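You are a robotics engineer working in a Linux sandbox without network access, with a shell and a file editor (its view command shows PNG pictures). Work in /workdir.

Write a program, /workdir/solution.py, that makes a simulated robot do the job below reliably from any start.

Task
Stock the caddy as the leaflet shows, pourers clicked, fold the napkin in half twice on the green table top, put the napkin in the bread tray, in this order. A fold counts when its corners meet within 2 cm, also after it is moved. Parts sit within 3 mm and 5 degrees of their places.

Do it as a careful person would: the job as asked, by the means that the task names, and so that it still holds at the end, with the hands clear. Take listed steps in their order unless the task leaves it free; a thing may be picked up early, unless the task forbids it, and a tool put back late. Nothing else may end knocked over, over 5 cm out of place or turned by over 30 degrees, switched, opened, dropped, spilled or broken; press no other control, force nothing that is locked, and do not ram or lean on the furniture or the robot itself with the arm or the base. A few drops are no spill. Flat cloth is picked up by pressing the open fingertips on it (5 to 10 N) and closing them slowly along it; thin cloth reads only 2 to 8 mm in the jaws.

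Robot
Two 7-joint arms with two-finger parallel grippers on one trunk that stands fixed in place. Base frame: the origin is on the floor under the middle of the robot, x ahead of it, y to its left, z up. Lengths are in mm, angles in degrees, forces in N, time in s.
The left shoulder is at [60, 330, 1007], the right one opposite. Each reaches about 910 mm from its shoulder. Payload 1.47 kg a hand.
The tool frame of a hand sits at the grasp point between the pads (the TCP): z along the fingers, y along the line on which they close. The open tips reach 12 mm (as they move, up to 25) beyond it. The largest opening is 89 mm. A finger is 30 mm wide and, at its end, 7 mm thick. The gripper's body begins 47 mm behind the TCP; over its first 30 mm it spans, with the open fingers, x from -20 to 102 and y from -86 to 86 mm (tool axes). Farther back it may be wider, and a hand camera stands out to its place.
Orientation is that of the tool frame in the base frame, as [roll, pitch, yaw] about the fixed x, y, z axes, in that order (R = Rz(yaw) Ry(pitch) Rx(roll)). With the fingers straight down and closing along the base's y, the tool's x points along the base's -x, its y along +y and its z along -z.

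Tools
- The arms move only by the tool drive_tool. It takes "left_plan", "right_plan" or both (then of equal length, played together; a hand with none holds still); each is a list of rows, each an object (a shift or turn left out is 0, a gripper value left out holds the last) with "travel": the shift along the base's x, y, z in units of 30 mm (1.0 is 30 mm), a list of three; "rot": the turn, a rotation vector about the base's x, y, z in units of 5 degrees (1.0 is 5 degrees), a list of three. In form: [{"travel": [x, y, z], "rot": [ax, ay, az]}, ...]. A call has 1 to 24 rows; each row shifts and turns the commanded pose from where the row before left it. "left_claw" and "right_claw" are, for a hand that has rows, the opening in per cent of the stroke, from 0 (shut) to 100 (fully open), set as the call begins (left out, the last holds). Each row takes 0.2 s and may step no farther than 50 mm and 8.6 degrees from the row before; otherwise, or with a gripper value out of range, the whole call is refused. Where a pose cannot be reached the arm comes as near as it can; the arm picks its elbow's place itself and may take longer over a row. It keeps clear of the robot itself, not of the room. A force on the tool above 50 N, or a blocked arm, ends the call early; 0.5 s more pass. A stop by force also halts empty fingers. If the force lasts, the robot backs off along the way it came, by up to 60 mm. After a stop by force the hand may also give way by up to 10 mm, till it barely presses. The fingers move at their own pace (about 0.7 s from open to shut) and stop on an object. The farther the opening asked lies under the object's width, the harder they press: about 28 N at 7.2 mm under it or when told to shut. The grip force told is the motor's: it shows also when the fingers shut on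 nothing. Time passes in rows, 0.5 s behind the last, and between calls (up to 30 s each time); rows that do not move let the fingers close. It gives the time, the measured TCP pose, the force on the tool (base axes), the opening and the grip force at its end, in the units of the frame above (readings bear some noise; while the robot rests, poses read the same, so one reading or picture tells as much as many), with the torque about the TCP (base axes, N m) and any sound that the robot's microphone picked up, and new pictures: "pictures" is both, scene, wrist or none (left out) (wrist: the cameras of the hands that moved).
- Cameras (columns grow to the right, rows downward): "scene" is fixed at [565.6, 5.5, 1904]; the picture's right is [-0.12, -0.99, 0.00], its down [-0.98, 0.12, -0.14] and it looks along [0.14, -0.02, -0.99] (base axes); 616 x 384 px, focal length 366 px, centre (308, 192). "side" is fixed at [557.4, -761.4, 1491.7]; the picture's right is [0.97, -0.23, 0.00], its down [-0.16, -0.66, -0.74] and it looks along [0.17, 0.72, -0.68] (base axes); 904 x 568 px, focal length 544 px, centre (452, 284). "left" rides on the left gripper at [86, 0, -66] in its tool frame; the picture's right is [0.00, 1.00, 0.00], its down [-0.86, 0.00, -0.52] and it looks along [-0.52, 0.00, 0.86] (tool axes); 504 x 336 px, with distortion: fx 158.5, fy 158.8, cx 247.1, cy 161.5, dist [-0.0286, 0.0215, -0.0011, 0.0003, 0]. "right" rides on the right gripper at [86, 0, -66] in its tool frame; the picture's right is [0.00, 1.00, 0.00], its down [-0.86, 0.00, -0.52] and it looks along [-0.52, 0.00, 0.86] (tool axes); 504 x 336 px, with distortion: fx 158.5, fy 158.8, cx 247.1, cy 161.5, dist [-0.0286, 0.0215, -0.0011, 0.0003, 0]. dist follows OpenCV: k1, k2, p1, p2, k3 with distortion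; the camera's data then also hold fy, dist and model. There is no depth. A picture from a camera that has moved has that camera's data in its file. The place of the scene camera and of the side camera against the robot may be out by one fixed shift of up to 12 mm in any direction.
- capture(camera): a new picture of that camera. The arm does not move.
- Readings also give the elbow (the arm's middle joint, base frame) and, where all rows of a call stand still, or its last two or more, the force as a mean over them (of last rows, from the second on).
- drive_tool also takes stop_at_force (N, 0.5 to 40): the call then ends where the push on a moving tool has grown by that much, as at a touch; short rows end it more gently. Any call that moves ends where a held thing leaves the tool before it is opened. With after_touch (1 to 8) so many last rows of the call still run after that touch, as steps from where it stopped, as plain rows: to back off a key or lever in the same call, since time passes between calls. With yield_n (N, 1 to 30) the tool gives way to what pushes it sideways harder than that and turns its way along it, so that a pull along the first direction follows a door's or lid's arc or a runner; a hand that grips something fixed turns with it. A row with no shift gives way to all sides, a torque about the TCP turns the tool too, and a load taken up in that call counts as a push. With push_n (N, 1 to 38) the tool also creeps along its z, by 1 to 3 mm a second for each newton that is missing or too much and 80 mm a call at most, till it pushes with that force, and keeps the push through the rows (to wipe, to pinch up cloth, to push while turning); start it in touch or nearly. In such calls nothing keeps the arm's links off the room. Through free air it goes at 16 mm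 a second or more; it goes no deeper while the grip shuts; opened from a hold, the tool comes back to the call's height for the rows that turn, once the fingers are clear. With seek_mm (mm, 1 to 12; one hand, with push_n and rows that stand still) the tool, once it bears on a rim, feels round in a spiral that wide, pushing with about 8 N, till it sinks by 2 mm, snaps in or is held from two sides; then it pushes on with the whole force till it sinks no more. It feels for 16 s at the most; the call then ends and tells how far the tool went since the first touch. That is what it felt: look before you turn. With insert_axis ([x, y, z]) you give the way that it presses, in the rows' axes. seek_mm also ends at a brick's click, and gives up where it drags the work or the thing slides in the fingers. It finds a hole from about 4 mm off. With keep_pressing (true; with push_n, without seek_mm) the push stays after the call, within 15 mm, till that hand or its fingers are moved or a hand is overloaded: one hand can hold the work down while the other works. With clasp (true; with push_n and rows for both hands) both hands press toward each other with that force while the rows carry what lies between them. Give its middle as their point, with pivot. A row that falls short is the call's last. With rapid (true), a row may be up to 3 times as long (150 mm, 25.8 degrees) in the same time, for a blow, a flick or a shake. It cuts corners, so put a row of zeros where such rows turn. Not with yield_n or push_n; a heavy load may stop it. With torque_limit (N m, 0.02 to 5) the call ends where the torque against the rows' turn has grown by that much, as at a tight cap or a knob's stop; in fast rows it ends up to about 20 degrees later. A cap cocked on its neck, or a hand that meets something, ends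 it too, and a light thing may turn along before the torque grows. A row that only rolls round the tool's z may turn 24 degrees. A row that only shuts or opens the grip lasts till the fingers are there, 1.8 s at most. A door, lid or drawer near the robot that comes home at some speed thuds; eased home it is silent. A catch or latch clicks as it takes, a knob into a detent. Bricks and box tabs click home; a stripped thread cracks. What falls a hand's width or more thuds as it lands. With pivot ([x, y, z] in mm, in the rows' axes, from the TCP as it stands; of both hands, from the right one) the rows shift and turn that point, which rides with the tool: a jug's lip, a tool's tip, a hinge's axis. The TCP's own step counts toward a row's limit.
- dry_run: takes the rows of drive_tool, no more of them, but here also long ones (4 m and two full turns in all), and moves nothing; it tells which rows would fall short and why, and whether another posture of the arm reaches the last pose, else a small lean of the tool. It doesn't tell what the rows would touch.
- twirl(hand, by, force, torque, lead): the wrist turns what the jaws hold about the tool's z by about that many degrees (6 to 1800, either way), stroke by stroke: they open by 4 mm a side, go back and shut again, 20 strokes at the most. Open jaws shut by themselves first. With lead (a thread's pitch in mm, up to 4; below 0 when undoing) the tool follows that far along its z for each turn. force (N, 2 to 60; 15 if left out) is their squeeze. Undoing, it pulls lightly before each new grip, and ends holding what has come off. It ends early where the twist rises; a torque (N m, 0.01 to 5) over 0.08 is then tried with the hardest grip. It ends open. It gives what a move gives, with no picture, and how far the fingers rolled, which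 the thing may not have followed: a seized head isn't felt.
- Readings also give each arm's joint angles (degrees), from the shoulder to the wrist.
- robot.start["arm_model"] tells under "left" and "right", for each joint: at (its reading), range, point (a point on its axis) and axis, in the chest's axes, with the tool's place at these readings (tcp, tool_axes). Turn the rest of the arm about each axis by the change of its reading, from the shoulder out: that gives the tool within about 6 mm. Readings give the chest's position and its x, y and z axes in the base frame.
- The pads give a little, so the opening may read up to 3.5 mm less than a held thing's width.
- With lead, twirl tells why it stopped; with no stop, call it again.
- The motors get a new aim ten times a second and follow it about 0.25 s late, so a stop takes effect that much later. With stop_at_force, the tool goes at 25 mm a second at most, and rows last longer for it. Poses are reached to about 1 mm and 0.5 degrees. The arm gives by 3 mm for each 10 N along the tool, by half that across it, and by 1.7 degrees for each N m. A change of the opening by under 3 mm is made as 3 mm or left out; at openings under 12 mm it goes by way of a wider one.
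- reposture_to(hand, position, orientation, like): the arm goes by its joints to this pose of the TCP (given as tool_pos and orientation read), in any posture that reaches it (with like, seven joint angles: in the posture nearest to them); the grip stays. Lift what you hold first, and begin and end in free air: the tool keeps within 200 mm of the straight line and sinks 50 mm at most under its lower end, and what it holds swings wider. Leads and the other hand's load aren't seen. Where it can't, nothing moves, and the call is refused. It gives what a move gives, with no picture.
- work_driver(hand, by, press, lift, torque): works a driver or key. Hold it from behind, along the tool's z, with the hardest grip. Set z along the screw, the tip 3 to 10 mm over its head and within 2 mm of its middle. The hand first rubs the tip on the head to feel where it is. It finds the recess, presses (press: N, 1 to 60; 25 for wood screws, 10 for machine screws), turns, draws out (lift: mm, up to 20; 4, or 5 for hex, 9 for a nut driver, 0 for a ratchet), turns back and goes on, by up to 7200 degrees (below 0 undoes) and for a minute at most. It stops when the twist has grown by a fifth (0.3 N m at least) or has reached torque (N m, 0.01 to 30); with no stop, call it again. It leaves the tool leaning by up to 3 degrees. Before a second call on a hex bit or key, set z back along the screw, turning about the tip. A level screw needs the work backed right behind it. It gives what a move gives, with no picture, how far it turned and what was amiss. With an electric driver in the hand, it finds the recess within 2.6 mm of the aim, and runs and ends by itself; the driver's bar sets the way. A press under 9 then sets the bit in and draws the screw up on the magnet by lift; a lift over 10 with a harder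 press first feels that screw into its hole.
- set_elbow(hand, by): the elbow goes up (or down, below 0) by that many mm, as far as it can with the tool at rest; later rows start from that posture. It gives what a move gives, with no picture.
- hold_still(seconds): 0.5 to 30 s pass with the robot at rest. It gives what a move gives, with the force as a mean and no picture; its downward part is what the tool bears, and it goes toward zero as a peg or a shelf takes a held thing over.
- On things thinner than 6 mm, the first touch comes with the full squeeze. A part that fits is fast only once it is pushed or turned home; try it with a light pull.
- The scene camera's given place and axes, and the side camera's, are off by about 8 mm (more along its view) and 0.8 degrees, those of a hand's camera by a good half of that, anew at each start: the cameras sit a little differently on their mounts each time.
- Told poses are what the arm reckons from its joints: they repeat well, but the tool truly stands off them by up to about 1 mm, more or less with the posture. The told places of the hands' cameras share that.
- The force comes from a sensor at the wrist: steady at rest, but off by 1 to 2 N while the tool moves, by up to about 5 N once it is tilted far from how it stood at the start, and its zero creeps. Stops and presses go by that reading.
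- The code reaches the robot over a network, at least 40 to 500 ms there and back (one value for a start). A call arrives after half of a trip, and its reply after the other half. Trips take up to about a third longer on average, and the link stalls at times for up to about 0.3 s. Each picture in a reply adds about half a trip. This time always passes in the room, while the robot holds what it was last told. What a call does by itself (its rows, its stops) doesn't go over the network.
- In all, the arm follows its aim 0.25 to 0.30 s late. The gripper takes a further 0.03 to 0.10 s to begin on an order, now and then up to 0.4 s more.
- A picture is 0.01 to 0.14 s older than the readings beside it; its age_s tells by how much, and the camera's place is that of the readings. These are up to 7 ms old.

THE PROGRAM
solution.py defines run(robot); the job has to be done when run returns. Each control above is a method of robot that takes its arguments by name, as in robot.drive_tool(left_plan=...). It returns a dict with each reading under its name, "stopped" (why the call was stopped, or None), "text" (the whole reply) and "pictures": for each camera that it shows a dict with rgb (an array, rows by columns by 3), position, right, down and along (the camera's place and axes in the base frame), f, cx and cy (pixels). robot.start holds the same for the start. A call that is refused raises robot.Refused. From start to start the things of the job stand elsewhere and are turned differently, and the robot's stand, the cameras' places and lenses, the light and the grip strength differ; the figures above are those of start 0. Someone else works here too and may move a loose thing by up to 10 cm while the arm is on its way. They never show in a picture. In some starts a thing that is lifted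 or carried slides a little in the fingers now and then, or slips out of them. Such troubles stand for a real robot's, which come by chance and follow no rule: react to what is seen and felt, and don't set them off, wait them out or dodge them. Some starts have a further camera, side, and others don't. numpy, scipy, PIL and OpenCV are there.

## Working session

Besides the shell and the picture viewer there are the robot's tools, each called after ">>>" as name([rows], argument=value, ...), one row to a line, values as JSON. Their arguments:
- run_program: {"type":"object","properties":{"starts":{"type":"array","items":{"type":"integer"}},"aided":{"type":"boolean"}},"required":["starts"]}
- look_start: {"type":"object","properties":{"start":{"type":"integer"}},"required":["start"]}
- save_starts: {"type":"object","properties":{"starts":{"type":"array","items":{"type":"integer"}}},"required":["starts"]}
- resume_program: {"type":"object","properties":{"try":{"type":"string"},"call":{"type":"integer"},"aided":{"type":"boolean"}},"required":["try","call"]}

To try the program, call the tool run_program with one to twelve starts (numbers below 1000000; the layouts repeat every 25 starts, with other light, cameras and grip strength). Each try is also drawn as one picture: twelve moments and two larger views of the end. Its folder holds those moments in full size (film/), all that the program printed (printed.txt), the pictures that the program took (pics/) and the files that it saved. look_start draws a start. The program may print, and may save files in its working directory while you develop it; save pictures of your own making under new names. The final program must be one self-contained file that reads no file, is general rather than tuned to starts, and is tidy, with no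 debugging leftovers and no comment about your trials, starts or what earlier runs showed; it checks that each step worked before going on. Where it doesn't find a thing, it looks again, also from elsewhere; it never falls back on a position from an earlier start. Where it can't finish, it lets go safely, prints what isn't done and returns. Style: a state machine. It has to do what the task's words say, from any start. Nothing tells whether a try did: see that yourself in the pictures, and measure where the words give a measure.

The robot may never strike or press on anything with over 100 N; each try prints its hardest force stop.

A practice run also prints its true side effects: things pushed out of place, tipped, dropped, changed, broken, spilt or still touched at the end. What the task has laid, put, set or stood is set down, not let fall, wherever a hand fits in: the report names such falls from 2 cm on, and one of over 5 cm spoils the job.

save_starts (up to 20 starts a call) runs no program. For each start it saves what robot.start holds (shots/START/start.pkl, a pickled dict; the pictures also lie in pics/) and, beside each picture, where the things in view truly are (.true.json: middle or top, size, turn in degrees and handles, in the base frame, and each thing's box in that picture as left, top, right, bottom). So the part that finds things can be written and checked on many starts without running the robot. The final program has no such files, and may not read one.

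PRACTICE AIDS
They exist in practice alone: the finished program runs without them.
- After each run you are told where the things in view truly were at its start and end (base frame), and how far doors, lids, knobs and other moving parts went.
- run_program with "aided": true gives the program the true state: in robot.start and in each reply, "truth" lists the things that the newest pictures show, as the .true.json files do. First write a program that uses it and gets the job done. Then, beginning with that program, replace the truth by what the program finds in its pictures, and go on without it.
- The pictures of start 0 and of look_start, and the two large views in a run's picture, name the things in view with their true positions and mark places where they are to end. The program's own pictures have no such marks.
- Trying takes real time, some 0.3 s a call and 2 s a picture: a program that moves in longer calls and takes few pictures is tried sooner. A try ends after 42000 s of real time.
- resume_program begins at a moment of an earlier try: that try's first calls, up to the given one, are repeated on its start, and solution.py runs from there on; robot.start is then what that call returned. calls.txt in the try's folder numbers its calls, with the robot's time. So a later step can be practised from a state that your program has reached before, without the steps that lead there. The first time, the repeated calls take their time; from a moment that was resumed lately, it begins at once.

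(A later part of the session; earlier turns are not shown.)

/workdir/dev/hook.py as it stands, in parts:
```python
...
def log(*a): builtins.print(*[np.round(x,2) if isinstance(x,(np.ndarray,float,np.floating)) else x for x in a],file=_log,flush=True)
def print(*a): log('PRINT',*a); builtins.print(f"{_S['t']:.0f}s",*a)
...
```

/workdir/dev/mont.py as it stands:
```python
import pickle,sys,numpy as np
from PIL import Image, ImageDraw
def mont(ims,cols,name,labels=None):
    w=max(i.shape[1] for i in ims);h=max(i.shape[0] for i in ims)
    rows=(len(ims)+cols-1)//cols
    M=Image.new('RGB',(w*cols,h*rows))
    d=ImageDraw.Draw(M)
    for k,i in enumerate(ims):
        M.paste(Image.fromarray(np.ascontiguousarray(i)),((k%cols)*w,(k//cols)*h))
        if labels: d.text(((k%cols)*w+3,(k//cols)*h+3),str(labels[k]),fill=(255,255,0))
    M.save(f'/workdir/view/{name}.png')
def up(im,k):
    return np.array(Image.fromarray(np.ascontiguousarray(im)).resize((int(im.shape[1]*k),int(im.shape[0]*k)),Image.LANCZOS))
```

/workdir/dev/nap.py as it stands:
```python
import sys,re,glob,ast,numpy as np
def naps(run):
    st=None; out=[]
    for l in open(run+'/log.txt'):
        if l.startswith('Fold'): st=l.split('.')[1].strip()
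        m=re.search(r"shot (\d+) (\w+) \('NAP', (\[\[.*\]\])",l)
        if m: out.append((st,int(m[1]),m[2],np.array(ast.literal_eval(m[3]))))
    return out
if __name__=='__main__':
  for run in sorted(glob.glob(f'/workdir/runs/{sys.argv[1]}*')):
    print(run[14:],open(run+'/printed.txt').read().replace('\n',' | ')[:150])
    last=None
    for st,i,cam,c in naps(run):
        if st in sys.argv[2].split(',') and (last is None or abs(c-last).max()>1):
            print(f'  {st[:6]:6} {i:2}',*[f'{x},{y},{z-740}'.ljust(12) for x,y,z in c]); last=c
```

```bash
cd /workdir; python3 dev/rel.py 020; grep -n "Folding\.\|PRINT\|NAP\|cloth\|follow\|holds" runs/020_start83/log.txt | cut -c1-230
```

```text
75  833s The caddy is stocked, and the napkin lies folded in the bread tray.
   f1 L 7,2 R 0,2 z [1 2 1 1] land L 23,3 R 18,1 zheld [27 27] bottom L -8,-2 0,-1 R 4,1 0,0
   f2 vs3: 0 0,-9 1 0,-8 2 -6,-8 spread 10 land 21,-3 15,-2 zheld [34 33] bottom 3,0 0,0
   carry: taken 15 z [31 37 38 24] x [472 478 477 477] then [13, 16, 15, 9]
76  682s The caddy is stocked, and the napkin lies folded in the bread tray.
   f1 L 15,-4 R 2,2 z [1 2 1 1] land L 49,-2 R 18,1 zheld [26 25] bottom L 11,-6 0,1 R 0,-1 0,0
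   f2 vs3: 0 -3,-17 1 -2,-18 2 -11,-15 spread 19 land 32,-4 23,-4 zheld [32 28] bottom 9,1 0,0
   carry: taken 21 z [25 28 29 12] x [472 471 473 482] then [21, 20, 18, 15]
77  652s The caddy is stocked, and the napkin lies folded in the bread tray.
   f1 L 2,-3 R -4,2 z [7 2 1 1] land L 24,1 R 17,1 zheld [25 25] bottom L -1,0 0,0 R 5,0 0,0
   f2 vs3: 0 -3,-5 1 -1,-2 2 -5,-6 spread 8 land 24,-2 20,-2 zheld [32 31] bottom 4,1 0,0
   carry: taken 18 z [30 28 37 20] x [474 477 474 478] then [17, 19, 18, 9]
78  586s The caddy is stocked, and the napkin lies folded in the bread tray.
   f1 L 6,-2 R -5,0 z [1 2 1 1] land L 22,2 R 18,3 zheld [26 25] bottom L -6,-1 0,0 R 6,0 0,0
   f2 vs3: 0 -1,-8 1 2,-5 2 -8,-9 spread 12 land 31,-2 21,-1 zheld [34 32] bottom 6,1 0,0
   carry: taken 15 z [31 32 35 22] x [476 477 477 478] then [15, 17, 15, 13]
79  618s The caddy is stocked, and the napkin lies folded in the bread tray.
   f1 L 5,-2 R -6,-1 z [1 2 1 1] land L 20,2 R 19,1 zheld [24 25] bottom L -7,-1 0,0 R 8,2 0,0
   f2 vs3: 0 -3,-6 1 1,-6 2 -4,-9 spread 10 land 28,-7 24,-4 zheld [34 32] bottom 4,-1 0,0
   carry: taken 15 z [27 28 33 19] x [474 475 475 478] then [14, 16, 16, 7]
80  661s The caddy is stocked, and the napkin lies folded in the bread tray.
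   f1 L 5,1 R -2,4 z [2 2 1 1] land L 21,1 R 18,2 zheld [27 25] bottom L -6,-1 0,-1 R 4,1 0,-1
   f2 vs3: 0 -1,-7 1 -2,-2 2 -5,-3 spread 7 land 19,-3 16,-2 zheld [31 32] bottom 0,0 0,0
   carry: taken 21 z [25 32 36 16] x [477 481 478 478] then [21, 19, 19, 11]
81  622s The caddy is stocked, and the napkin lies folded in the bread tray.
   f1 L 6,-3 R 2,2 z [14  2  1  1] land L 41,-5 R 17,1 zheld [24 25] bottom L 12,-7 0,1 R 1,-1 0,0
   f2 vs3: 0 -4,-14 1 2,-12 2 -5,-8 spread 15 land 32,-4 25,-3 zheld [34 31] bottom 8,0 0,0
   carry: taken 16 z [32 33 33 18] x [472 473 474 476] then [14, 15, 16, 9]
82  689s The caddy is stocked, and the napkin lies folded in the bread tray.
   f1 L 7,-1 R -6,0 z [1 2 1 1] land L 22,2 R 18,1 zheld [24 24] bottom L -7,-2 0,-1 R 5,1 0,-1
   f2 vs3: 0 -2,-8 1 2,-5 2 -3,-7 spread 8 land 30,-4 26,-1 zheld [34 33] bottom 4,1 0,0
   carry: taken 15 z [31 31 35 20] x [475 477 478 477] then [17, 15, 15, 10]
83  693s Stopped: the napkin does not lie in the tray. Not done: laying the napkin in the tray
   f1 L 0,-2 R -8,2 z [2 2 1 1] land L 21,3 R 16,1 zheld [25 23] bottom L -2,0 0,-1 R 8,-1 0,0
   f2 vs3: 0 -3,-2 1 -8,0 2 -9,-5 spread 11 land 16,-4 16,-1 zheld [31 30] bottom 3,0 0,0
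   carry: taken 34 z [33 35 27  2] x [483 485 486 477] then [247, 240, 232, 267]
84  776s The caddy is stocked, and the napkin lies folded in the bread tray.
   f1 L 8,-3 R 3,3 z [13  2  1  1] land L 40,-6 R 19,1 zheld [26 26] bottom L 9,-7 0,2 R -1,0 0,0
   f2 vs3: 0 -7,-17 1 -5,-12 2 -8,-9 spread 18 land 20,-6 18,-5 zheld [34 32] bottom 1,-1 0,0
   carry: taken 19 z [34 32 34 17] x [475 478 479 482] then [18, 17, 17, 16]
85  618s The caddy is stocked, and the napkin lies folded in the bread tray.
   f1 L 6,1 R -2,3 z [1 2 1 1] land L 21,2 R 18,1 zheld [26 26] bottom L -6,-1 0,-1 R 2,0 0,0
   f2 vs3: 0 0,-7 1 0,-4 2 -3,-3 spread 7 land 22,-4 19,-3 zheld [33 33] bottom 1,-1 0,0
   carry: taken 13 z [31 34 37 24] x [474 480 480 478] then [11, 12, 14, 9]
86  675s The caddy is stocked, and the napkin lies folded in the bread tray.
   f1 L 3,0 R -4,4 z [2 2 1 1] land L 20,3 R 18,4 zheld [26 23] bottom L -7,0 0,0 R 8,1 0,0
   f2 vs3: 0 -1,-4 1 -3,-2 2 -4,-5 spread 7 land 18,-4 17,-3 zheld [32 32] bottom 2,0 0,0
   carry: taken 18 z [30 32 36 19] x [477 481 479 477] then [16, 16, 17, 7]
151:PRINT The oil bottle has slid in the jaws.
535:Folding.begin 
540:  #348 shot 88 left ('NAP', [[561, 279, 741], [559, -65, 741], [900, -73, 741], [903, 270, 741]], 1.0, 742.0)
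543:  #350 shot 89 left ('NAP', [[561, 279, 741], [559, -65, 741], [900, -73, 741], [903, 270, 741]], 1.0, 742.0)
545:Folding.measure 
548:  #353 shot 90 left ('NAP', [[561, 279, 741], [559, -65, 741], [900, -73, 741], [903, 270, 741]], 1.0, 742.0)
549:    cloth [732.92 102.02 740.64] -0.55 [343.57 345.01] [[558.0, 281.0], [555.0, -64.0], [902.0, 271.0], [898.0, -74.0]]
550:Folding.slide 
561:Folding.follow 
567:  #364 shot 91 left ('NAP', [[479, 262, 739], [480, -81, 737], [822, -88, 741], [821, 256, 741]], 1.0, 741.0)
568:    follow [654.07  86.36 740.64] -0.1 miss [1.43 0.23 0.  ] 0.05 [[478.0, 264.0], [478.0, -82.0], [822.0, 257.0], [821.0, -88.0]]
569:Folding.take 
576:  #369 shot 92 side ('NAP', [[489, 261, 749], [490, -81, 750], [822, -88, 741], [821, 256, 741]], 1.0, 750.0)
577:    holds [-16.71 246.96   1.  ] [-16.44 -64.55   1.  ]
578:Folding.raise_flap 
581:  #371 shot 93 side ('NAP', [[518, 261, 879], [515, -80, 881], [736, -91, 741], [739, 253, 741]], 0.71, 881.0)
582:Folding.lay_flap 
584:  #373 shot 94 left ('NAP', [[518, 261, 879], [515, -81, 881], [736, -91, 741], [739, 253, 741]], 0.71, 881.0)
587:  #375 shot 95 right ('NAP', [[518, 261, 879], [515, -81, 881], [736, -91, 741], [739, 253, 741]], 0.71, 881.0)
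592:  #378 shot 96 left ('NAP', [[674, 249, 816], [678, -90, 814], [739, -92, 741], [734, 252, 741]], 0.55, 816.0)
595:  #380 shot 97 right ('NAP', [[674, 249, 816], [678, -90, 814], [739, -92, 741], [734, 252, 741]], 0.55, 816.0)
600:  #383 shot 98 left ('NAP', [[691, 247, 789], [704, -91, 788], [740, -92, 741], [733, 251, 741]], 0.55, 789.0)
603:  #385 shot 99 right ('NAP', [[691, 247, 789], [704, -91, 788], [740, -92, 741], [733, 251, 741]], 0.55, 789.0)
608:  #388 shot 100 left ('NAP', [[710, 245, 765], [724, -92, 763], [748, -93, 741], [731, 251, 741]], 0.53, 765.0)
613:  #391 shot 101 side ('NAP', [[731, 248, 742], [740, -91, 742], [748, -93, 741], [731, 250, 741]], 0.53, 757.0)
614:Folding.measure 
618:  #395 shot 102 left ('NAP', [[731, 248, 742], [740, -91, 742], [748, -93, 741], [731, 250, 741]], 0.53, 757.0)
619:    cloth [659.83  72.39 742.64] 91.96 [348.84 167.51] [[579.0, -109.0], [747.0, -92.0], [565.0, 247.0], [731.0, 250.0]]
620:Folding.turn 
626:  #401 shot 103 side ('NAP', [[816, 1, 742], [480, 16, 742], [478, 8, 735], [818, 2, 741]], 0.53, 757.0)
627:Folding.follow 
631:  #405 shot 104 left ('NAP', [[816, 1, 742], [480, 16, 742], [478, 8, 735], [818, 2, 741]], 0.53, 757.0)
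632:    follow [643.08  85.8  742.64] -2.14 miss [-1.63 -0.34  0.  ] 1.65 [[468.0, 180.0], [473.0, 11.0], [824.0, 168.0], [815.0, 2.0]]
633:Folding.turn 
639:  #411 shot 105 side ('NAP', [[818, -1, 742], [481, 19, 742], [478, 11, 737], [820, 0, 741]], 0.53, 757.0)
640:Folding.follow 
643:  #414 shot 106 left ('NAP', [[818, -1, 742], [481, 19, 742], [478, 11, 737], [820, 0, 741]], 0.53, 757.0)
644:    follow [646.02  85.3  742.64] -3.0 miss [ 1.31 -0.85  0.  ] 0.8 [[473.0, 182.0], [475.0, 13.0], [828.0, 164.0], [816.0, -1.0]]
645:Folding.take 
652:  #419 shot 107 side ('NAP', [[818, -1, 742], [486, 19, 751], [488, 12, 750], [820, 0, 741]], 0.52, 758.0)
653:    holds [-21.8  164.92   3.  ] [-19.92  29.61   3.  ]
654:Folding.raise_flap 
657:  #421 shot 108 side ('NAP', [[738, -7, 742], [518, 19, 881], [518, 11, 880], [740, -6, 741]], 0.37, 881.0)
658:Folding.lay_flap 
660:  #423 shot 109 left ('NAP', [[738, -7, 742], [517, 19, 881], [517, 11, 879], [740, -6, 741]], 0.37, 881.0)
663:  #425 shot 110 right ('NAP', [[738, -7, 742], [517, 19, 881], [517, 11, 879], [740, -6, 741]], 0.37, 881.0)
668:  #428 shot 111 left ('NAP', [[737, -7, 742], [678, 8, 826], [677, 0, 825], [739, -6, 741]], 0.28, 826.0)
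671:  #430 shot 112 right ('NAP', [[737, -7, 742], [678, 8, 826], [677, 0, 825], [739, -6, 741]], 0.28, 826.0)
676:  #433 shot 113 left ('NAP', [[737, -7, 741], [695, 0, 791], [694, -7, 790], [739, -6, 741]], 0.28, 791.0)
679:  #435 shot 114 right ('NAP', [[737, -7, 741], [695, 0, 791], [694, -7, 790], [739, -6, 741]], 0.28, 791.0)
684:  #438 shot 115 left ('NAP', [[740, -8, 741], [718, -2, 771], [717, -10, 770], [742, -6, 741]], 0.27, 772.0)
689:  #441 shot 116 side ('NAP', [[739, -8, 741], [734, -6, 743], [733, -11, 744], [742, -6, 741]], 0.27, 771.0)
690:Folding.measure 
694:  #445 shot 117 left ('NAP', [[739, -8, 741], [734, -6, 743], [733, -11, 744], [742, -6, 741]], 0.27, 771.0)
695:    cloth [661.01  74.89 744.64] -4.04 [167.27 178.22] [[588.0, 171.0], [568.0, -12.0], [753.0, 161.0], [737.0, -11.0]]
696:Folding.turn 
703:  #452 shot 118 side ('NAP', [[478, 7, 739], [479, 13, 741], [474, 15, 741], [480, 5, 736]], 0.27, 771.0)
704:Folding.follow 
708:  #456 shot 119 left ('NAP', [[478, 7, 739], [479, 13, 741], [474, 15, 741], [480, 5, 736]], 0.27, 771.0)
709:    follow [560.09  87.46 744.64] -93.45 miss [1.96 1.15 0.  ] 0.87 [[655.0, 162.0], [472.0, 179.0], [647.0, -4.0], [475.0, 10.0]]
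712:  #459 shot 120 left ('NAP', [[478, 7, 739], [479, 13, 741], [474, 15, 741], [480, 5, 736]], 0.27, 771.0)
714:Folding.take 
722:  #467 shot 121 side ('NAP', [[482, 2, 740], [482, 7, 741], [478, 8, 742], [485, 2, 739]], 0.27, 771.0)
723:    holds [-20.52  52.26   5.  ]
724:Folding.follow 
728:  #471 shot 122 left ('NAP', [[482, 2, 740], [482, 7, 741], [478, 8, 742], [485, 2, 739]], 0.27, 771.0)
729:    follow [551.61  91.24 744.64] -84.28 miss [-8.49  3.79  0.  ] 9.16 [[634.0, 180.0], [450.0, 168.0], [652.0, 15.0], [479.0, 1.0]]
730:Folding.turn 
737:  #478 shot 123 side ('NAP', [[473, 8, 734], [473, 14, 735], [470, 15, 735], [479, 8, 728]], 0.28, 771.0)
738:Folding.follow 
742:  #482 shot 124 left ('NAP', [[473, 8, 734], [473, 14, 735], [470, 15, 735], [479, 8, 728]], 0.28, 771.0)
743:    follow [554.11  85.65 744.64] -93.56 miss [ 0.98 -0.66  0.  ] 0.76 [[650.0, 160.0], [467.0, 178.0], [641.0, -6.0], [468.0, 9.0]]
746:  #485 shot 125 left ('NAP', [[473, 8, 734], [473, 14, 735], [470, 15, 735], [479, 8, 728]], 0.28, 771.0)
748:Folding.take 
757:  #494 shot 126 side ('NAP', [[483, 9, 773], [485, 16, 775], [486, 15, 767], [477, 15, 742]], 0.25, 782.0)
758:    holds [-26.56  50.61   5.  ]
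759:Folding.carry 
763:  #498 shot 127 left ('NAP', [[601, 272, 749], [613, 272, 749], [716, 353, 952], [606, 295, 747]], 0.18, 971.0)
766:  #501 shot 128 left ('NAP', [[618, 269, 741], [663, 255, 743], [616, 490, 755], [618, 281, 741]], 0.34, 808.0)
769:  #504 shot 129 left ('NAP', [[618, 269, 741], [667, 256, 742], [622, 483, 753], [618, 281, 741]], 0.34, 807.0)
772:  #507 shot 130 side ('NAP', [[618, 269, 741], [670, 256, 741], [599, 513, 747], [618, 281, 741]], 0.35, 806.0)
773:Folding.check 
777:  #511 shot 131 left ('NAP', [[618, 269, 741], [670, 256, 741], [599, 513, 747], [618, 281, 741]], 0.35, 806.0)
778:    cloth [710.67 384.78 749.64] 5.54 [177.46 189.12] [[599.0, 510.0], [619.0, 270.0], [806.0, 400.0], [781.0, 260.0]]
779:PRINT Stopped: the napkin does not lie in the tray. Not done: laying the napkin in the tray
```

View /workdir/runs/020_start83/film.png

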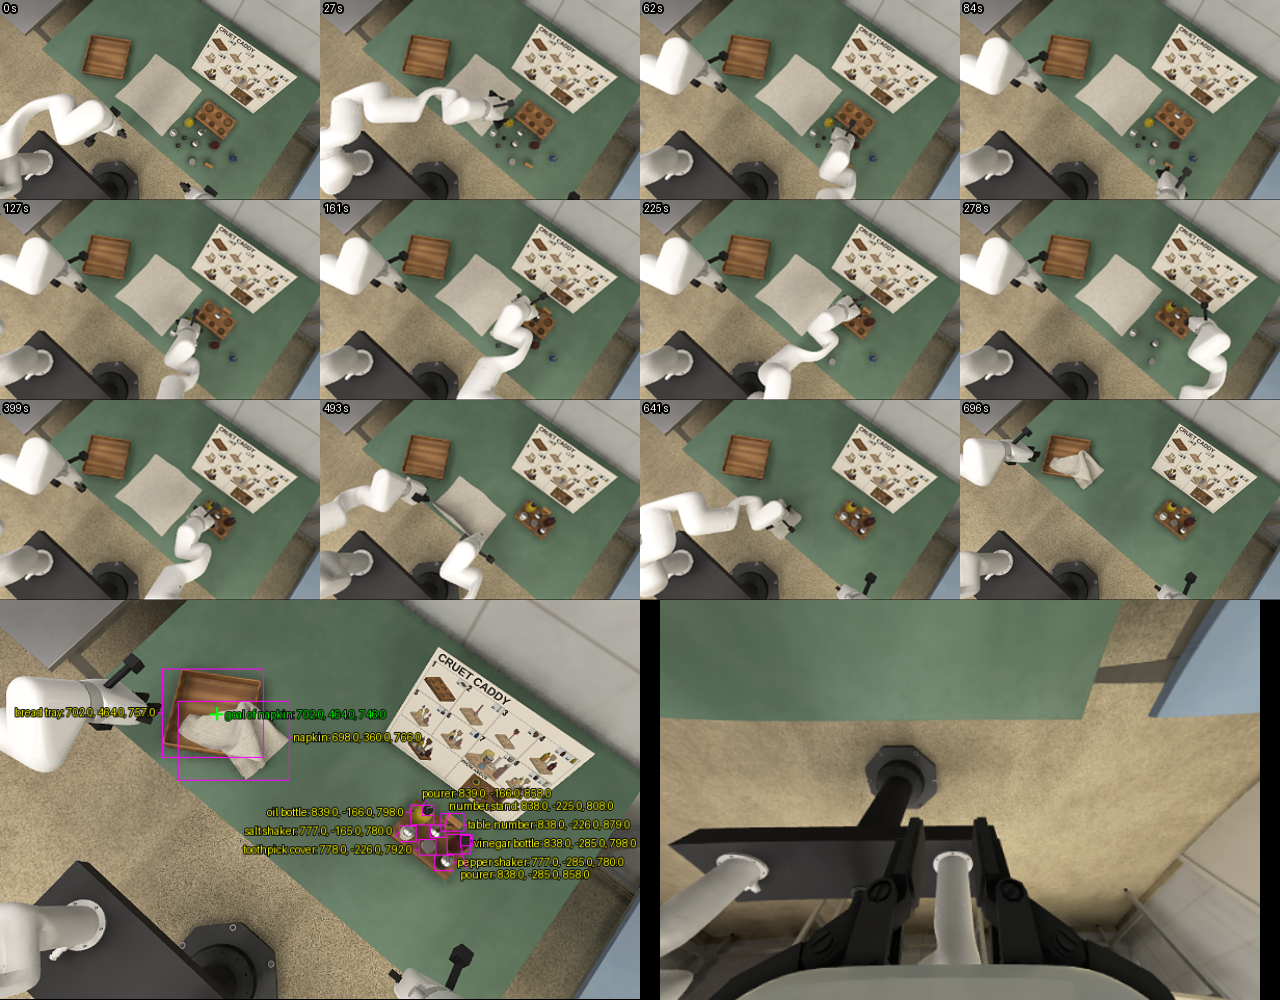

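```bash
cd /workdir; sed -n 690,778p runs/020_start83/log.txt | cut -c1-220; for s in 75 76 77 78 79 80 81 82 84 85 86; do echo == $s; awk '/Folding.take/{n++} {a[NR]=$0} END{}' runs/020_start$s/log.txt; tac runs/020_start$s/log.txt | awk '/Folding.carry/{f=1} f{print} f&&/Folding.take/{exit}' | tac | grep -o "gap [0-9.]*\|holds.*" | tr '\n' ' '; echo; done
```

```text
Folding.measure 
  #442 584.5 r 13  [480.0, -329.1, 1079.7] F [-0.8, 0.8, 0.1] gap 15.8   [54, -18, -46, 110, -13, 82, 11] 0.0
  #443 586.5 l 0  [520.0, 220.3, 1019.8] F [-0.2, -0.3, 0.1] gap 15.5   [31, -20, -15, 139, -25, 33, 34] 0.0
  #444 588.4 l 5  [514.3, 86.0, 918.8] F [-0.4, -0.4, -0.1] gap 88.6   [31, 0, 0, 135, -41, 23, 65] 0.0
  #445 shot 117 left ('NAP', [[739, -8, 741], [734, -6, 743], [733, -11, 744], [742, -6, 741]], 0.27, 771.0)
    cloth [661.01  74.89 744.64] -4.04 [167.27 178.22] [[588.0, 171.0], [568.0, -12.0], [753.0, 161.0], [737.0, -11.0]]
Folding.turn 
  #446 590.9 l 4  [661.6, 74.6, 877.3] F [0.0, -0.3, -0.4] gap 88.6   [21, 41, 4, 73, -2, 66, 24] 0.1
  #447 593.5 l 6  [661.5, 75.0, 758.8] F [0.0, -0.2, 0.2] gap 88.6   [21, 50, 3, 78, -3, 52, 25] 0.1
  #448 594.6 l 2 {'push_n': 7} [661.8, 74.9, 754.8] F [-0.6, 0.0, 2.6] gap 88.9   [21, 51, 3, 78, -3, 52, 24] 1.0
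  #449 595.6 l 2 {'push_n': 7} [661.9, 74.9, 754.6] F [-1.1, 0.0, 5.5] gap 88.9   [21, 51, 3, 78, -3, 52, 24] 1.3
  #450 598.9 l 13 {'push_n': 7} [559.8, 85.0, 753.7] F [1.6, 0.1, 6.7] gap 90.0   [6, 36, 22, 108, -20, 39, -50] 3.2
  #451 599.8 l 2  [556.6, 85.7, 788.3] F [0.3, -0.6, -0.1] gap 88.6 stopped in row 2 (left hand): the held thing left the tool; the commanded pose is now the measured one  [5, 32, 24, 108, -18, 44, -52] 0.0
  #452 shot 118 side ('NAP', [[478, 7, 739], [479, 13, 741], [474, 15, 741], [480, 5, 736]], 0.27, 771.0)
Folding.follow 
  #453 601.5 l 4  [556.3, 86.9, 959.1] F [0.2, 0.3, -0.8] gap 88.6   [2, 18, 28, 98, -9, 67, -58] 0.0
  #454 604.2 l 0  [519.5, 219.9, 1019.9] F [-0.4, -0.1, 0.0] gap 88.6   [32, -21, -16, 140, -26, 33, 34] 0.1
  #455 606.2 l 6  [495.1, 86.3, 888.6] F [-0.6, -0.1, -0.2] gap 88.6   [30, 0, 0, 139, -50, 20, 75] 0.2
  #456 shot 119 left ('NAP', [[478, 7, 739], [479, 13, 741], [474, 15, 741], [480, 5, 736]], 0.27, 771.0)
    follow [560.09  87.46 744.64] -93.45 miss [1.96 1.15 0.  ] 0.87 [[655.0, 162.0], [472.0, 179.0], [647.0, -4.0], [475.0, 10.0]]
  #457 607.8 l 2  [495.3, 86.5, 960.0] F [-0.5, -0.2, -0.2] gap 88.6   [32, -8, 1, 136, -34, 30, 60] 0.2
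  #458 610.5 l 10  [560.9, 464.8, 979.1] F [-0.7, -0.2, -0.2] gap 88.6   [40, -14, -56, 136, -5, 22, -14] 0.0
  #459 shot 120 left ('NAP', [[478, 7, 739], [479, 13, 741], [474, 15, 741], [480, 5, 736]], 0.27, 771.0)
    tray [700.94 464.79 745.64] 30.58 [([702.0, 464.0, 746.0], -59.0)]
Folding.take 
  #460 614.2 l 0  [448.2, 51.7, 887.2] F [-0.9, -0.5, -0.2] gap 88.6   [137, 37, -86, 149, 30, 4, 120] 0.0
  #461 616.4 l 8  [475.9, 51.9, 759.5] F [-0.8, -0.7, -0.1] gap 59.8   [96, 43, -45, 143, 27, -19, 127] 0.1
  #462 617.7 l 1  [478.5, 51.9, 764.9] F [0.4, -0.1, 9.1] gap 3.6   [96, 43, -46, 143, 28, -19, 126] 27.6
  #463 618.7 l 2  [469.7, 53.1, 777.3] F [-0.5, -0.4, 0.3] gap 2.9   [100, 39, -49, 145, 28, -15, 124] 28.2
  #464 619.8 l 2  [477.3, 52.1, 765.2] F [-3.3, 1.1, 12.7] gap 3.2   [97, 43, -46, 143, 29, -18, 126] 27.8
  #465 622.1 l 1  [477.4, 51.7, 766.2] F [-0.7, -0.4, 0.3] gap 44.3   [97, 43, -46, 143, 29, -18, 126] 0.1
  #466 624.0 l 6  [442.1, 54.0, 850.3] F [-0.5, -0.3, -0.3] gap 44.3   [128, 36, -75, 150, 38, -2, 116] 0.0
  #467 shot 121 side ('NAP', [[482, 2, 740], [482, 7, 741], [478, 8, 742], [485, 2, 739]], 0.27, 771.0)
    holds [-20.52  52.26   5.  ]
Folding.follow 
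  #468 626.2 l 3  [442.7, 53.4, 959.1] F [-0.6, -0.1, -0.4] gap 44.3   [150, 43, -105, 146, 32, 19, 113] 0.1
  #469 629.4 l 0  [520.3, 220.3, 1019.9] F [-0.5, -0.2, 0.0] gap 44.3   [32, -21, -16, 139, -26, 33, 34] 0.1
  #470 632.0 l 6  [494.0, 86.7, 888.6] F [-0.3, -0.1, 0.2] gap 88.9   [31, 0, 0, 139, -50, 20, 75] 0.0
  #471 shot 122 left ('NAP', [[482, 2, 740], [482, 7, 741], [478, 8, 742], [485, 2, 739]], 0.27, 771.0)
    follow [551.61  91.24 744.64] -84.28 miss [-8.49  3.79  0.  ] 9.16 [[634.0, 180.0], [450.0, 168.0], [652.0, 15.0], [479.0, 1.0]]
Folding.turn 
  #472 635.5 l 12  [552.7, 91.5, 877.6] F [0.1, -0.6, -0.2] gap 88.9   [18, 20, 9, 106, -3, 54, -57] 0.3
  #473 637.4 l 6  [550.6, 90.8, 758.9] F [-0.2, -0.2, -0.2] gap 88.9   [20, 32, 6, 110, -5, 38, -56] 0.1
  #474 638.4 l 2 {'push_n': 7} [551.3, 90.8, 755.0] F [-0.4, 0.7, 3.3] gap 88.9   [20, 32, 6, 110, -5, 38, -56] 0.2
  #475 639.5 l 2 {'push_n': 7} [552.1, 90.4, 754.7] F [-1.8, 0.7, 7.2] gap 89.3   [20, 33, 6, 110, -5, 38, -56] 0.1
  #476 640.5 l 2 {'push_n': 7} [553.6, 84.8, 754.6] F [-0.6, 0.2, 6.4] gap 89.3   [19, 33, 8, 109, -7, 38, -64] 0.2
  #477 641.6 l 2  [552.4, 85.9, 791.2] F [-0.1, -0.5, -0.3] gap 88.9   [18, 29, 9, 109, -6, 42, -64] 0.0
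  #478 shot 123 side ('NAP', [[473, 8, 734], [473, 14, 735], [470, 15, 735], [479, 8, 728]], 0.28, 771.0)
Folding.follow 
  #479 644.0 l 4  [552.2, 85.8, 958.7] F [0.0, -0.1, -0.1] gap 88.9   [17, 16, 11, 98, -4, 66, -66] 0.2
  #480 646.8 l 0  [520.4, 219.4, 1018.8] F [-0.6, -0.5, 0.1] gap 88.9   [32, -20, -16, 139, -26, 32, 34] 0.1
  #481 649.5 l 6  [494.1, 87.6, 889.9] F [-0.6, -0.6, -0.2] gap 88.9   [30, 0, 0, 139, -49, 20, 74] 0.1
  #482 shot 124 left ('NAP', [[473, 8, 734], [473, 14, 735], [470, 15, 735], [479, 8, 728]], 0.28, 771.0)
    follow [554.11  85.65 744.64] -93.56 miss [ 0.98 -0.66  0.  ] 0.76 [[650.0, 160.0], [467.0, 178.0], [641.0, -6.0], [468.0, 9.0]]
  #483 651.0 l 2  [494.6, 87.8, 960.0] F [-0.5, -0.4, -0.1] gap 88.9   [32, -8, 1, 137, -34, 29, 60] 0.1
  #484 654.5 l 10  [561.4, 463.9, 978.0] F [-0.9, -0.7, -0.2] gap 88.9   [40, -13, -56, 136, -5, 22, -14] 0.1
  #485 shot 125 left ('NAP', [[473, 8, 734], [473, 14, 735], [470, 15, 735], [479, 8, 728]], 0.28, 771.0)
    tray [700.61 464.59 745.64] 30.58 [([702.0, 464.0, 746.0], -59.0)]
Folding.take 
  #486 658.2 l 0  [448.2, 50.3, 887.3] F [-0.7, 0.1, -0.1] gap 88.9   [137, 37, -86, 149, 28, 4, 122] 0.0
  #487 660.6 l 8  [476.5, 50.5, 759.0] F [-0.9, -0.5, -0.1] gap 60.1   [95, 43, -45, 143, 26, -18, 128] 0.1
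  #488 661.8 l 1  [477.1, 50.4, 761.1] F [-1.0, -0.1, 3.5] gap 10.1   [96, 43, -46, 143, 26, -18, 128] 28.4
  #489 662.9 l 1  [476.6, 51.0, 759.1] F [-0.8, -0.4, -0.3] gap 32.4   [96, 43, -46, 143, 26, -18, 128] 0.0
  #490 664.2 l 1  [476.8, 50.8, 760.6] F [-1.1, -0.3, 2.3] gap 10.4   [96, 43, -46, 143, 26, -18, 128] 27.7
  #491 665.2 l 1  [476.3, 51.1, 759.0] F [-0.4, -0.5, -0.6] gap 32.4   [96, 43, -45, 143, 26, -19, 128] 0.1
  #492 666.3 l 1  [476.6, 51.0, 760.8] F [-0.8, 0.0, 2.9] gap 10.1   [96, 43, -46, 143, 26, -19, 128] 28.1
  #493 667.3 l 2  [471.7, 50.3, 780.8] F [-0.4, -0.1, 0.0] gap 9.7   [101, 40, -51, 144, 28, -15, 126] 27.8
  #494 shot 126 side ('NAP', [[483, 9, 773], [485, 16, 775], [486, 15, 767], [477, 15, 742]], 0.25, 782.0)
    holds [-26.56  50.61   5.  ]
Folding.carry 
  #495 670.4 l 11  [584.9, 50.9, 977.7] F [-0.6, -0.4, -0.4] gap 9.7   [98, 25, -73, 114, 16, 34, 110] 27.3
  #496 674.2 l 15  [729.3, 376.3, 977.1] F [-0.6, -0.2, -0.4] gap 2.2   [13, 39, -39, 74, 53, 75, -2] 28.3
  #497 675.0 l 1  [729.2, 376.1, 977.5] F [-0.7, -0.3, -0.3] gap 2.2   [13, 39, -39, 74, 53, 75, -2] 27.8
  #498 shot 127 left ('NAP', [[601, 272, 749], [613, 272, 749], [716, 353, 952], [606, 295, 747]], 0.18, 971.0)
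  #499 680.5 l 23  [629.1, 512.8, 780.5] F [-0.7, -1.4, 3.4] gap 2.2   [2, 44, -35, 96, 63, 62, -34] 27.9
  #500 681.3 l 1  [629.1, 512.8, 780.5] F [-0.6, -1.1, 3.6] gap 2.2   [2, 44, -35, 96, 63, 62, -34] 27.7
  #501 shot 128 left ('NAP', [[618, 269, 741], [663, 255, 743], [616, 490, 755], [618, 281, 741]], 0.34, 808.0)
  #502 682.5 l 2  [635.7, 505.7, 777.4] F [-1.2, 0.4, 1.5] gap 2.2   [2, 45, -35, 95, 63, 62, -33] 27.9
  #503 683.4 l 1  [635.6, 505.6, 777.5] F [-1.2, 0.2, 1.6] gap 2.2   [2, 45, -35, 95, 63, 62, -33] 27.9
  #504 shot 129 left ('NAP', [[618, 269, 741], [667, 256, 742], [622, 483, 753], [618, 281, 741]], 0.34, 807.0)
  #505 684.6 l 1  [636.0, 506.1, 776.7] F [-0.7, -0.1, -0.1] gap 20.2   [2, 45, -35, 95, 63, 62, -33] 0.0
  #506 687.5 l 11  [625.7, 523.9, 916.8] F [-0.5, -0.2, -0.4] gap 20.2   [4, 33, -42, 92, 52, 74, -23] 0.1
  #507 shot 130 side ('NAP', [[618, 269, 741], [670, 256, 741], [599, 513, 747], [618, 281, 741]], 0.35, 806.0)
Folding.check 
  #508 688.7 l 1  [625.8, 524.1, 959.3] F [-0.6, -0.1, -0.2] gap 20.2   [4, 30, -43, 88, 49, 78, -20] 0.1
  #509 691.0 l 0  [520.1, 219.3, 1019.7] F [-0.1, -0.3, -0.2] gap 20.2   [32, -20, -16, 139, -26, 33, 34] 0.1
  #510 693.1 l 7  [571.3, 465.6, 938.6] F [-0.3, -0.2, 0.3] gap 88.9   [54, -5, -70, 136, 15, 16, -30] 0.0
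  #511 shot 131 left ('NAP', [[618, 269, 741], [670, 256, 741], [599, 513, 747], [618, 281, 741]], 0.35, 806.0)
    cloth [710.67 384.78 749.64] 5.54 [177.46 189.12] [[599.0, 510.0], [619.0, 270.0], [806.0, 400.0], [781.0, 260.0]]
== 75
gap 88.6 gap 59.8 gap 3.6 gap 3.2 holds [-20.59  41.86   5.  ] 
== 76
gap 88.4 gap 59.7 gap 3.5 gap 3.2 holds [-19.85  55.13   5.  ] 
== 77
gap 88.5 gap 59.6 gap 3.6 gap 3.1 holds [-21.75  45.42   5.  ] 
== 78
gap 88.8 gap 59.7 gap 3.3 gap 3.3 holds [-20.93  48.77   5.  ] 
== 79
gap 88.4 gap 59.6 gap 3.2 gap 3.2 holds [-20.69  57.2    5.  ] 
== 80
gap 88.4 gap 59.6 gap 3.2 gap 3.2 holds [-21.01  56.     5.  ] 
== 81
gap 88.6 gap 59.8 gap 3.6 gap 3.2 holds [-19.51  51.35   5.  ] 
== 82
gap 88.4 gap 59.5 gap 3.2 gap 3.2 holds [-19.85  42.42   5.  ] 
== 84
gap 88.7 gap 59.8 gap 3.1 gap 3.1 holds [-20.79  57.87   5.  ] 
== 85
gap 88.4 gap 59.7 gap 3.2 gap 3.2 holds [-19.8   52.62   5.  ] 
== 86
gap 88.4 gap 59.7 gap 3.6 gap 3.3 holds [-19.51  50.18   5.  ] 
```

```bash
cd /workdir; python3 dev/pick.py "[('020_start83',[117,119,121,122,124,126,127])]"; cat dev/pick.py
```

```text
import sys,pickle,glob; sys.path.insert(0,'/workdir/dev')
import cv2,numpy as np
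from mont import *
ims=[];tt=[]
for run,idx in eval(sys.argv[1]):
    S=pickle.load(open(glob.glob(f'/workdir/runs/{run}')[0]+'/explore.pkl','rb'))
    for i in idx:
        t,c,r,l=S[i]; p=r['pictures'][c]; im=p['rgb']
        if c in('side','scene'):
            d=np.array([690,150,760])-p['position']; z=d@p['along']; u=p['cx']+p['f']*(d@p['right'])/z; v=p['cy']+p['f']*(d@p['down'])/z
            k=504/(p['f']*720/z)
            im=cv2.warpAffine(im,np.array([[k,0,252-k*u],[0,k,168-k*v]]),(504,336),flags=cv2.INTER_CUBIC)
        ims.append(im); tt.append(f'{run} {t} {c}')
mont(ims,3,'a',tt)
```

View /workdir/view/a.png

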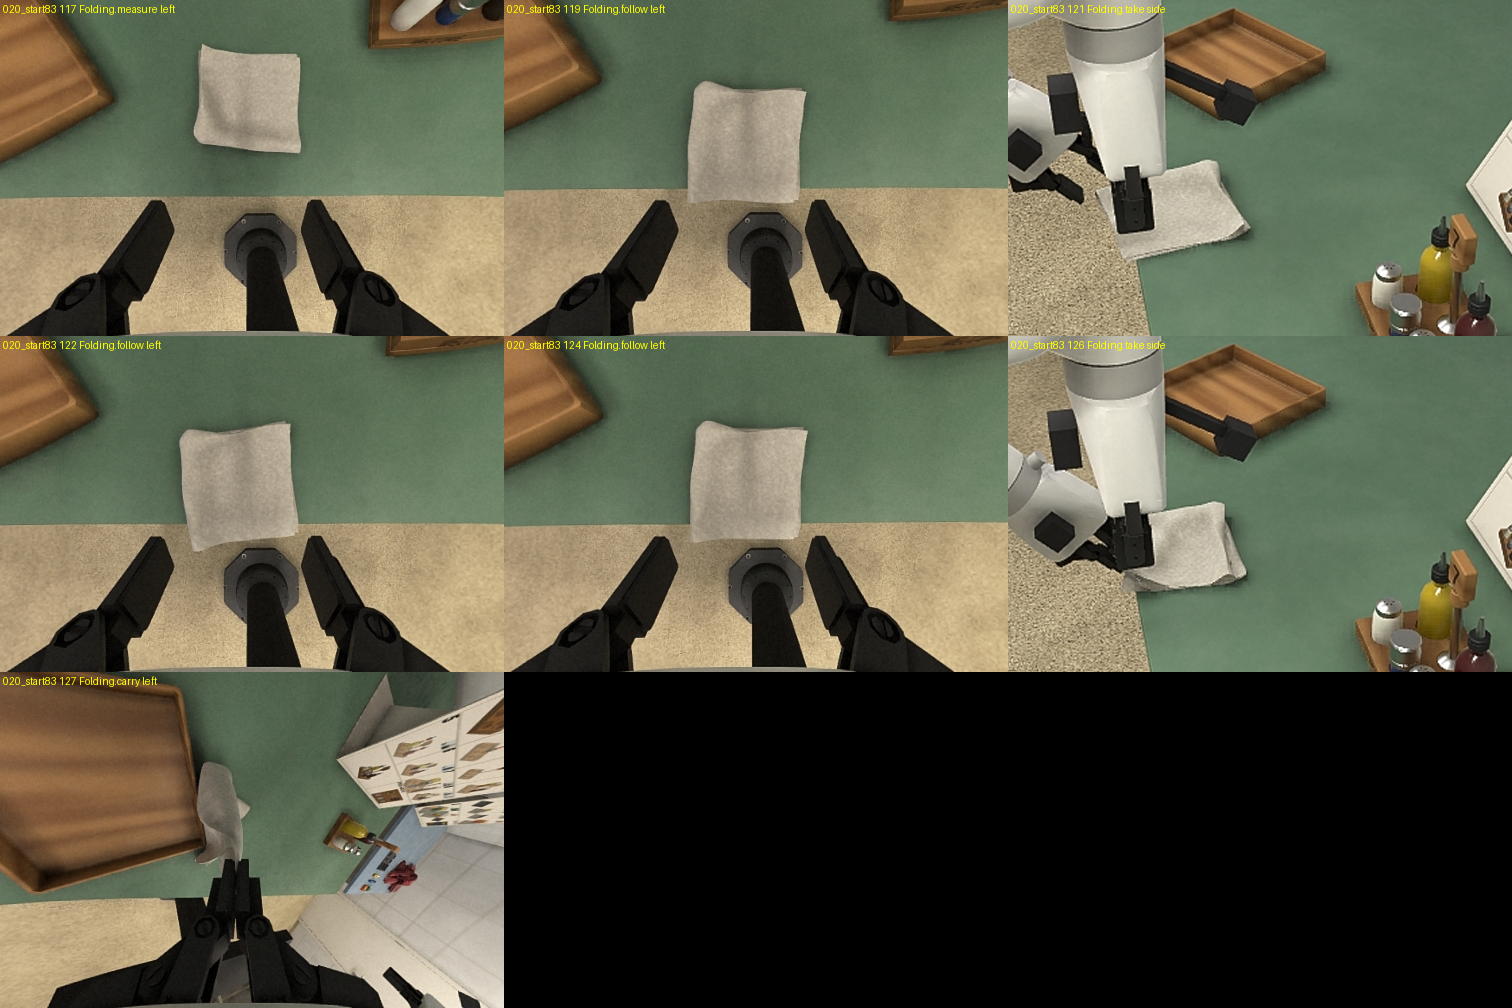

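```bash
cd /workdir; cat > dev/gaps.py <<'E'
import glob,re,sys
for run in sorted(glob.glob('runs/01[5-9]*')+glob.glob('runs/02*')):
    try: L=open(run+'/log.txt').read().split('\n')
    except: continue
    out=[];st=''
    for l in L:
        if l.startswith('Folding.'):
            st=l.split()[0][8:]
            if st in('take','carry','raise_flap','lay_flap'): out.append('|'+st[0]+':')
        elif st in('take','carry','raise_flap','lay_flap'):
            m=re.match(r'\s+#\d+ [\d.]+ ([lr]) .* gap ([\d.]+)',l)
            if m and float(m[2])<14 and m[1]=='l' and (not out or out[-1]!=m[2]): out.append(m[2])
    print(run[5:],' '.join(out).replace(': ',':'))
E
python3 dev/gaps.py | cut -c1-200
```

```text
015_start11 |t:2.1 |r:2.1 |l:2.1 |t:2.3 |r:2.1 |l:2.1 |t:3.6 |c:3.1
015_start12 |t:2.2 |r:2.2 |l:2.2 |t:2.2 |r:2.2 |l:2.2 |t:5.8 |c:2.9 3.6
015_start13 |t:1.5 |r:1.5 |l:1.5 |t:1.9 |r:1.9 |l:1.9 |t:3.7 |c:3.3
015_start16 |t:1.7 |r:1.7 |l:1.7 |t:2.0 |r:2.0 |l:2.0 |t:3.6 |c:2.8
015_start18 |t:1.6 |r:1.6 |l:1.6 |t:1.9 |r:1.9 |l:1.9 |t:4.9 |c:3.2
015_start19 |t:2.0 |r:2.0 |l:2.0 |t:2.0 |r:2.0 |l:2.0 |t:4.8 |c:3.2 3.6
015_start21 |t:1.5 |r:1.5 |l:1.5 |t:2.0 |r:2.0 |l:2.0 |t:4.1 |c:2.8
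015_start22 |t:1.9 |r:1.9 |l:1.9 |t:2.6 |r:2.6 |l:2.6 |t:12.2 |c:12.2 11.5
015_start3 |t:10.3 |r:11.3 |l:11.3 |t:1.6 |r:1.6 |l:1.6 |t:3.9 |c:3.2 3.7
015_start4 |t:0.0 |t:0.0 |t:0.0 |t:
015_start61 |t:1.6 |r:1.6 |l:1.6 |t:2.1 |r:1.6 |l:1.6 |t:4.4 |c:3.1 2.9
015_start7 |t:1.5 |r:1.5 |l:1.5 |t:2.0 |r:2.0 |l:2.0 |t:4.4 |c:3.2 3.6
016_start25 |t:1.6 |r:1.6 |l:1.6 |t:1.6 |r:1.6 |l:1.6 |t:4.0 3.2 |c:3.2
016_start26 |t:1.5 |r:1.5 |l:1.5 |t:1.9 |r:1.9 |l:1.9 |t:5.3 3.0 |c:3.0
016_start27 |t:1.7 |r:1.7 |l:1.7 |t:1.7 |r:1.7 |l:1.7 |t:3.1 |c:3.1
016_start30 |t:1.7 |r:1.7 |l:1.7 |t:1.9 |r:1.9 |l:1.9 |t:3.6 3.1 |c:3.1
016_start31 |t:1.6 |r:1.6 |l:1.6 |t:2.1 |r:1.6 |l:1.6 |t:4.7 3.1 |c:3.1
016_start33 |t:1.7 |r:1.7 |l:1.7 |t:2.0 |r:2.0 |l:2.0 |t:4.9 3.2 |c:3.2 3.5
016_start35 |t:1.6 |r:1.6 |l:1.6 |t:2.0 |r:1.6 |l:1.6 |t:6.0 3.6 |c:3.6 4.0
016_start38 |t:1.6 |r:1.6 |l:1.6 |t:1.9 |r:1.9 |l:1.9 |t:4.3 3.1 |c:3.1
016_start39 |t:1.6 |r:1.6 |l:1.6 |t:2.4 |r:1.6 |l:1.6 |t:4.0 3.1 |c:3.1 4.0
016_start42 |t:1.6 |r:1.6 |l:1.6 |t:1.9 |r:1.9 |l:1.9 |t:3.5 3.2 |c:3.2
016_start48 |t:1.6 |r:1.6 |l:1.6 |t:2.0 |r:2.0 |l:2.0 |t:4.3 3.1 |c:3.1
016_start70 |t:1.6 |r:1.6 |l:1.6 |t:2.4 |r:1.6 |l:1.6 |t:3.2 |c:3.2
017_start50 |t:1.7 |r:1.7 |l:1.7 |t:1.9 |r:1.7 |l:1.7 |t:13.9 13.7 |c:13.7
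017_start51 |t:1.7 |r:1.7 |l:1.7 |t:2.0 |r:1.7 |l:1.7 |t:12.3 12.0 |c:12.0
017_start52 |t:1.5 |r:1.5 |l:1.5 |t:2.0 |r:1.5 |l:1.5 |t:13.6 |c:13.6
017_start53 |t:1.4 |r:1.4 |l:1.4 |t:2.2 |r:1.4 |l:1.4 |t:4.7 3.2 |c:3.2
017_start54 |t:1.5 |r:1.5 |l:1.5 |t:1.9 |r:1.5 |l:1.5 |t:4.6 3.4 |c:3.4
017_start55 
017_start56 |t:1.5 |r:1.5 |l:1.5 |t:2.0 |r:1.5 |l:1.5 |t:13.6 |c:13.6 11.6
017_start57 |t:1.4 |r:1.4 |l:1.4 |t:2.2 |r:1.4 |l:1.4 |t:5.0 3.6 |c:3.6
017_start58 |t:1.8 |r:1.8 |l:1.8 |t:2.1 |r:1.8 |l:1.8 |t:|c:13.6 10.5
017_start59 |t:1.7 |r:1.7 |l:1.7 |t:2.1 |r:1.7 |l:1.7 |t:5.7 3.1 |c:3.1
017_start60 |t:1.8 |r:1.8 |l:1.8 |t:1.8 |r:1.8 |l:1.8 |t:3.5 |c:3.5
017_start62 |t:1.6 |r:1.6 |l:1.6 |t:2.0 |r:1.6 |l:1.6 |t:4.8 3.6 |c:3.6 4.0
019_start55 |t:1.6 |r:1.6 |l:1.6
019_start63 |t:1.5 |r:1.5 |l:1.5 |t:1.9 |r:1.9 |l:1.9 |t:3.3 |c:3.3
019_start64 |t:1.6 |r:1.6 |l:1.6 |t:0.0 |t:1.2 |r:1.2 |l:1.2 0.8 0.0
019_start65 |t:1.6 |r:1.6 |l:1.6 |t:2.0 |r:1.6 |l:1.6 |t:4.4 3.2 |c:3.2 3.6 3.2
019_start66 |t:1.7 |r:1.7 |l:1.7 |t:0.0 |t:1.7 |r:1.7 |l:1.7 |t:2.1 |t:2.1 |t:4.0 2.3 |c:2.3
019_start67 |t:1.6 |r:1.6 |l:1.6 |t:2.0 |r:1.6 |l:1.6 |t:4.4 3.2 |c:3.2 3.6
019_start68 |t:1.6 |r:1.6 |l:1.6 |t:1.9 |r:1.6 |l:1.6 |t:3.2 |c:3.2
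019_start69 |t:1.5 |r:1.5 |l:1.5 |t:2.1 |r:2.1 |l:2.1 |t:3.9 3.3 |c:3.3 3.6
019_start71 |t:1.5 |r:1.5 |l:1.5 |t:2.0 |r:2.0 |l:2.0 |t:3.5 3.3 |c:3.3
019_start72 |t:1.6 |r:1.6 |l:1.6
019_start73 |t:1.6 |r:1.6 |l:1.6 |t:0.0 |t:0.0 |t:0.0 |t:0.0 |t:
019_start74 |t:1.6 |r:1.6 |l:1.6 |t:2.0 |r:1.6 |l:1.6 |t:3.2 |c:3.2
020_start75 |t:1.4 |r:1.4 |l:1.4 |t:2.2 |r:1.4 |l:1.4 |t:3.6 3.2 |c:3.2
020_start76 |t:1.7 |r:1.7 |l:1.7 |t:2.3 |r:1.7 |l:1.7 |t:3.5 3.2 |c:3.2
020_start77 |t:1.7 |r:1.7 |l:1.7 |t:2.0 |r:1.7 |l:1.7 |t:3.6 3.1 |c:3.1 3.6
020_start78 |t:1.5 |r:1.5 |l:1.5 |t:2.1 |r:2.1 |l:2.1 |t:3.3 |c:3.3
020_start79 |t:1.6 |r:1.6 |l:1.6 |t:2.0 |r:1.6 |l:1.6 |t:3.2 |c:3.2
020_start80 |t:1.6 |r:1.6 |l:1.6 |t:2.0 |r:1.6 |l:1.6 |t:3.2 |c:3.2
020_start81 |t:1.4 |r:1.4 |l:1.4 |t:2.2 |r:1.4 |l:1.4 |t:3.6 3.2 |c:3.2
020_start82 |t:1.6 |r:1.6 |l:1.6 |t:2.0 |r:1.6 |l:1.6 |t:3.2 |c:3.2
020_start83 |t:1.4 |r:1.4 |l:1.4 |t:2.5 |r:1.4 |l:1.4 |t:3.6 2.9 3.2 |t:10.1 10.4 10.1 9.7 |c:9.7 2.2
020_start84 |t:1.7 |r:1.7 |l:1.7 |t:2.0 |r:2.0 |l:2.0 |t:3.1 |c:3.1
020_start85 |t:1.5 |r:1.5 |l:1.5 |t:2.0 |r:1.5 |l:1.5 |t:3.2 |c:3.2
020_start86 |t:1.7 |r:1.7 |l:1.7 |t:2.3 |r:1.7 |l:1.7 |t:3.6 3.3 |c:3.3
```

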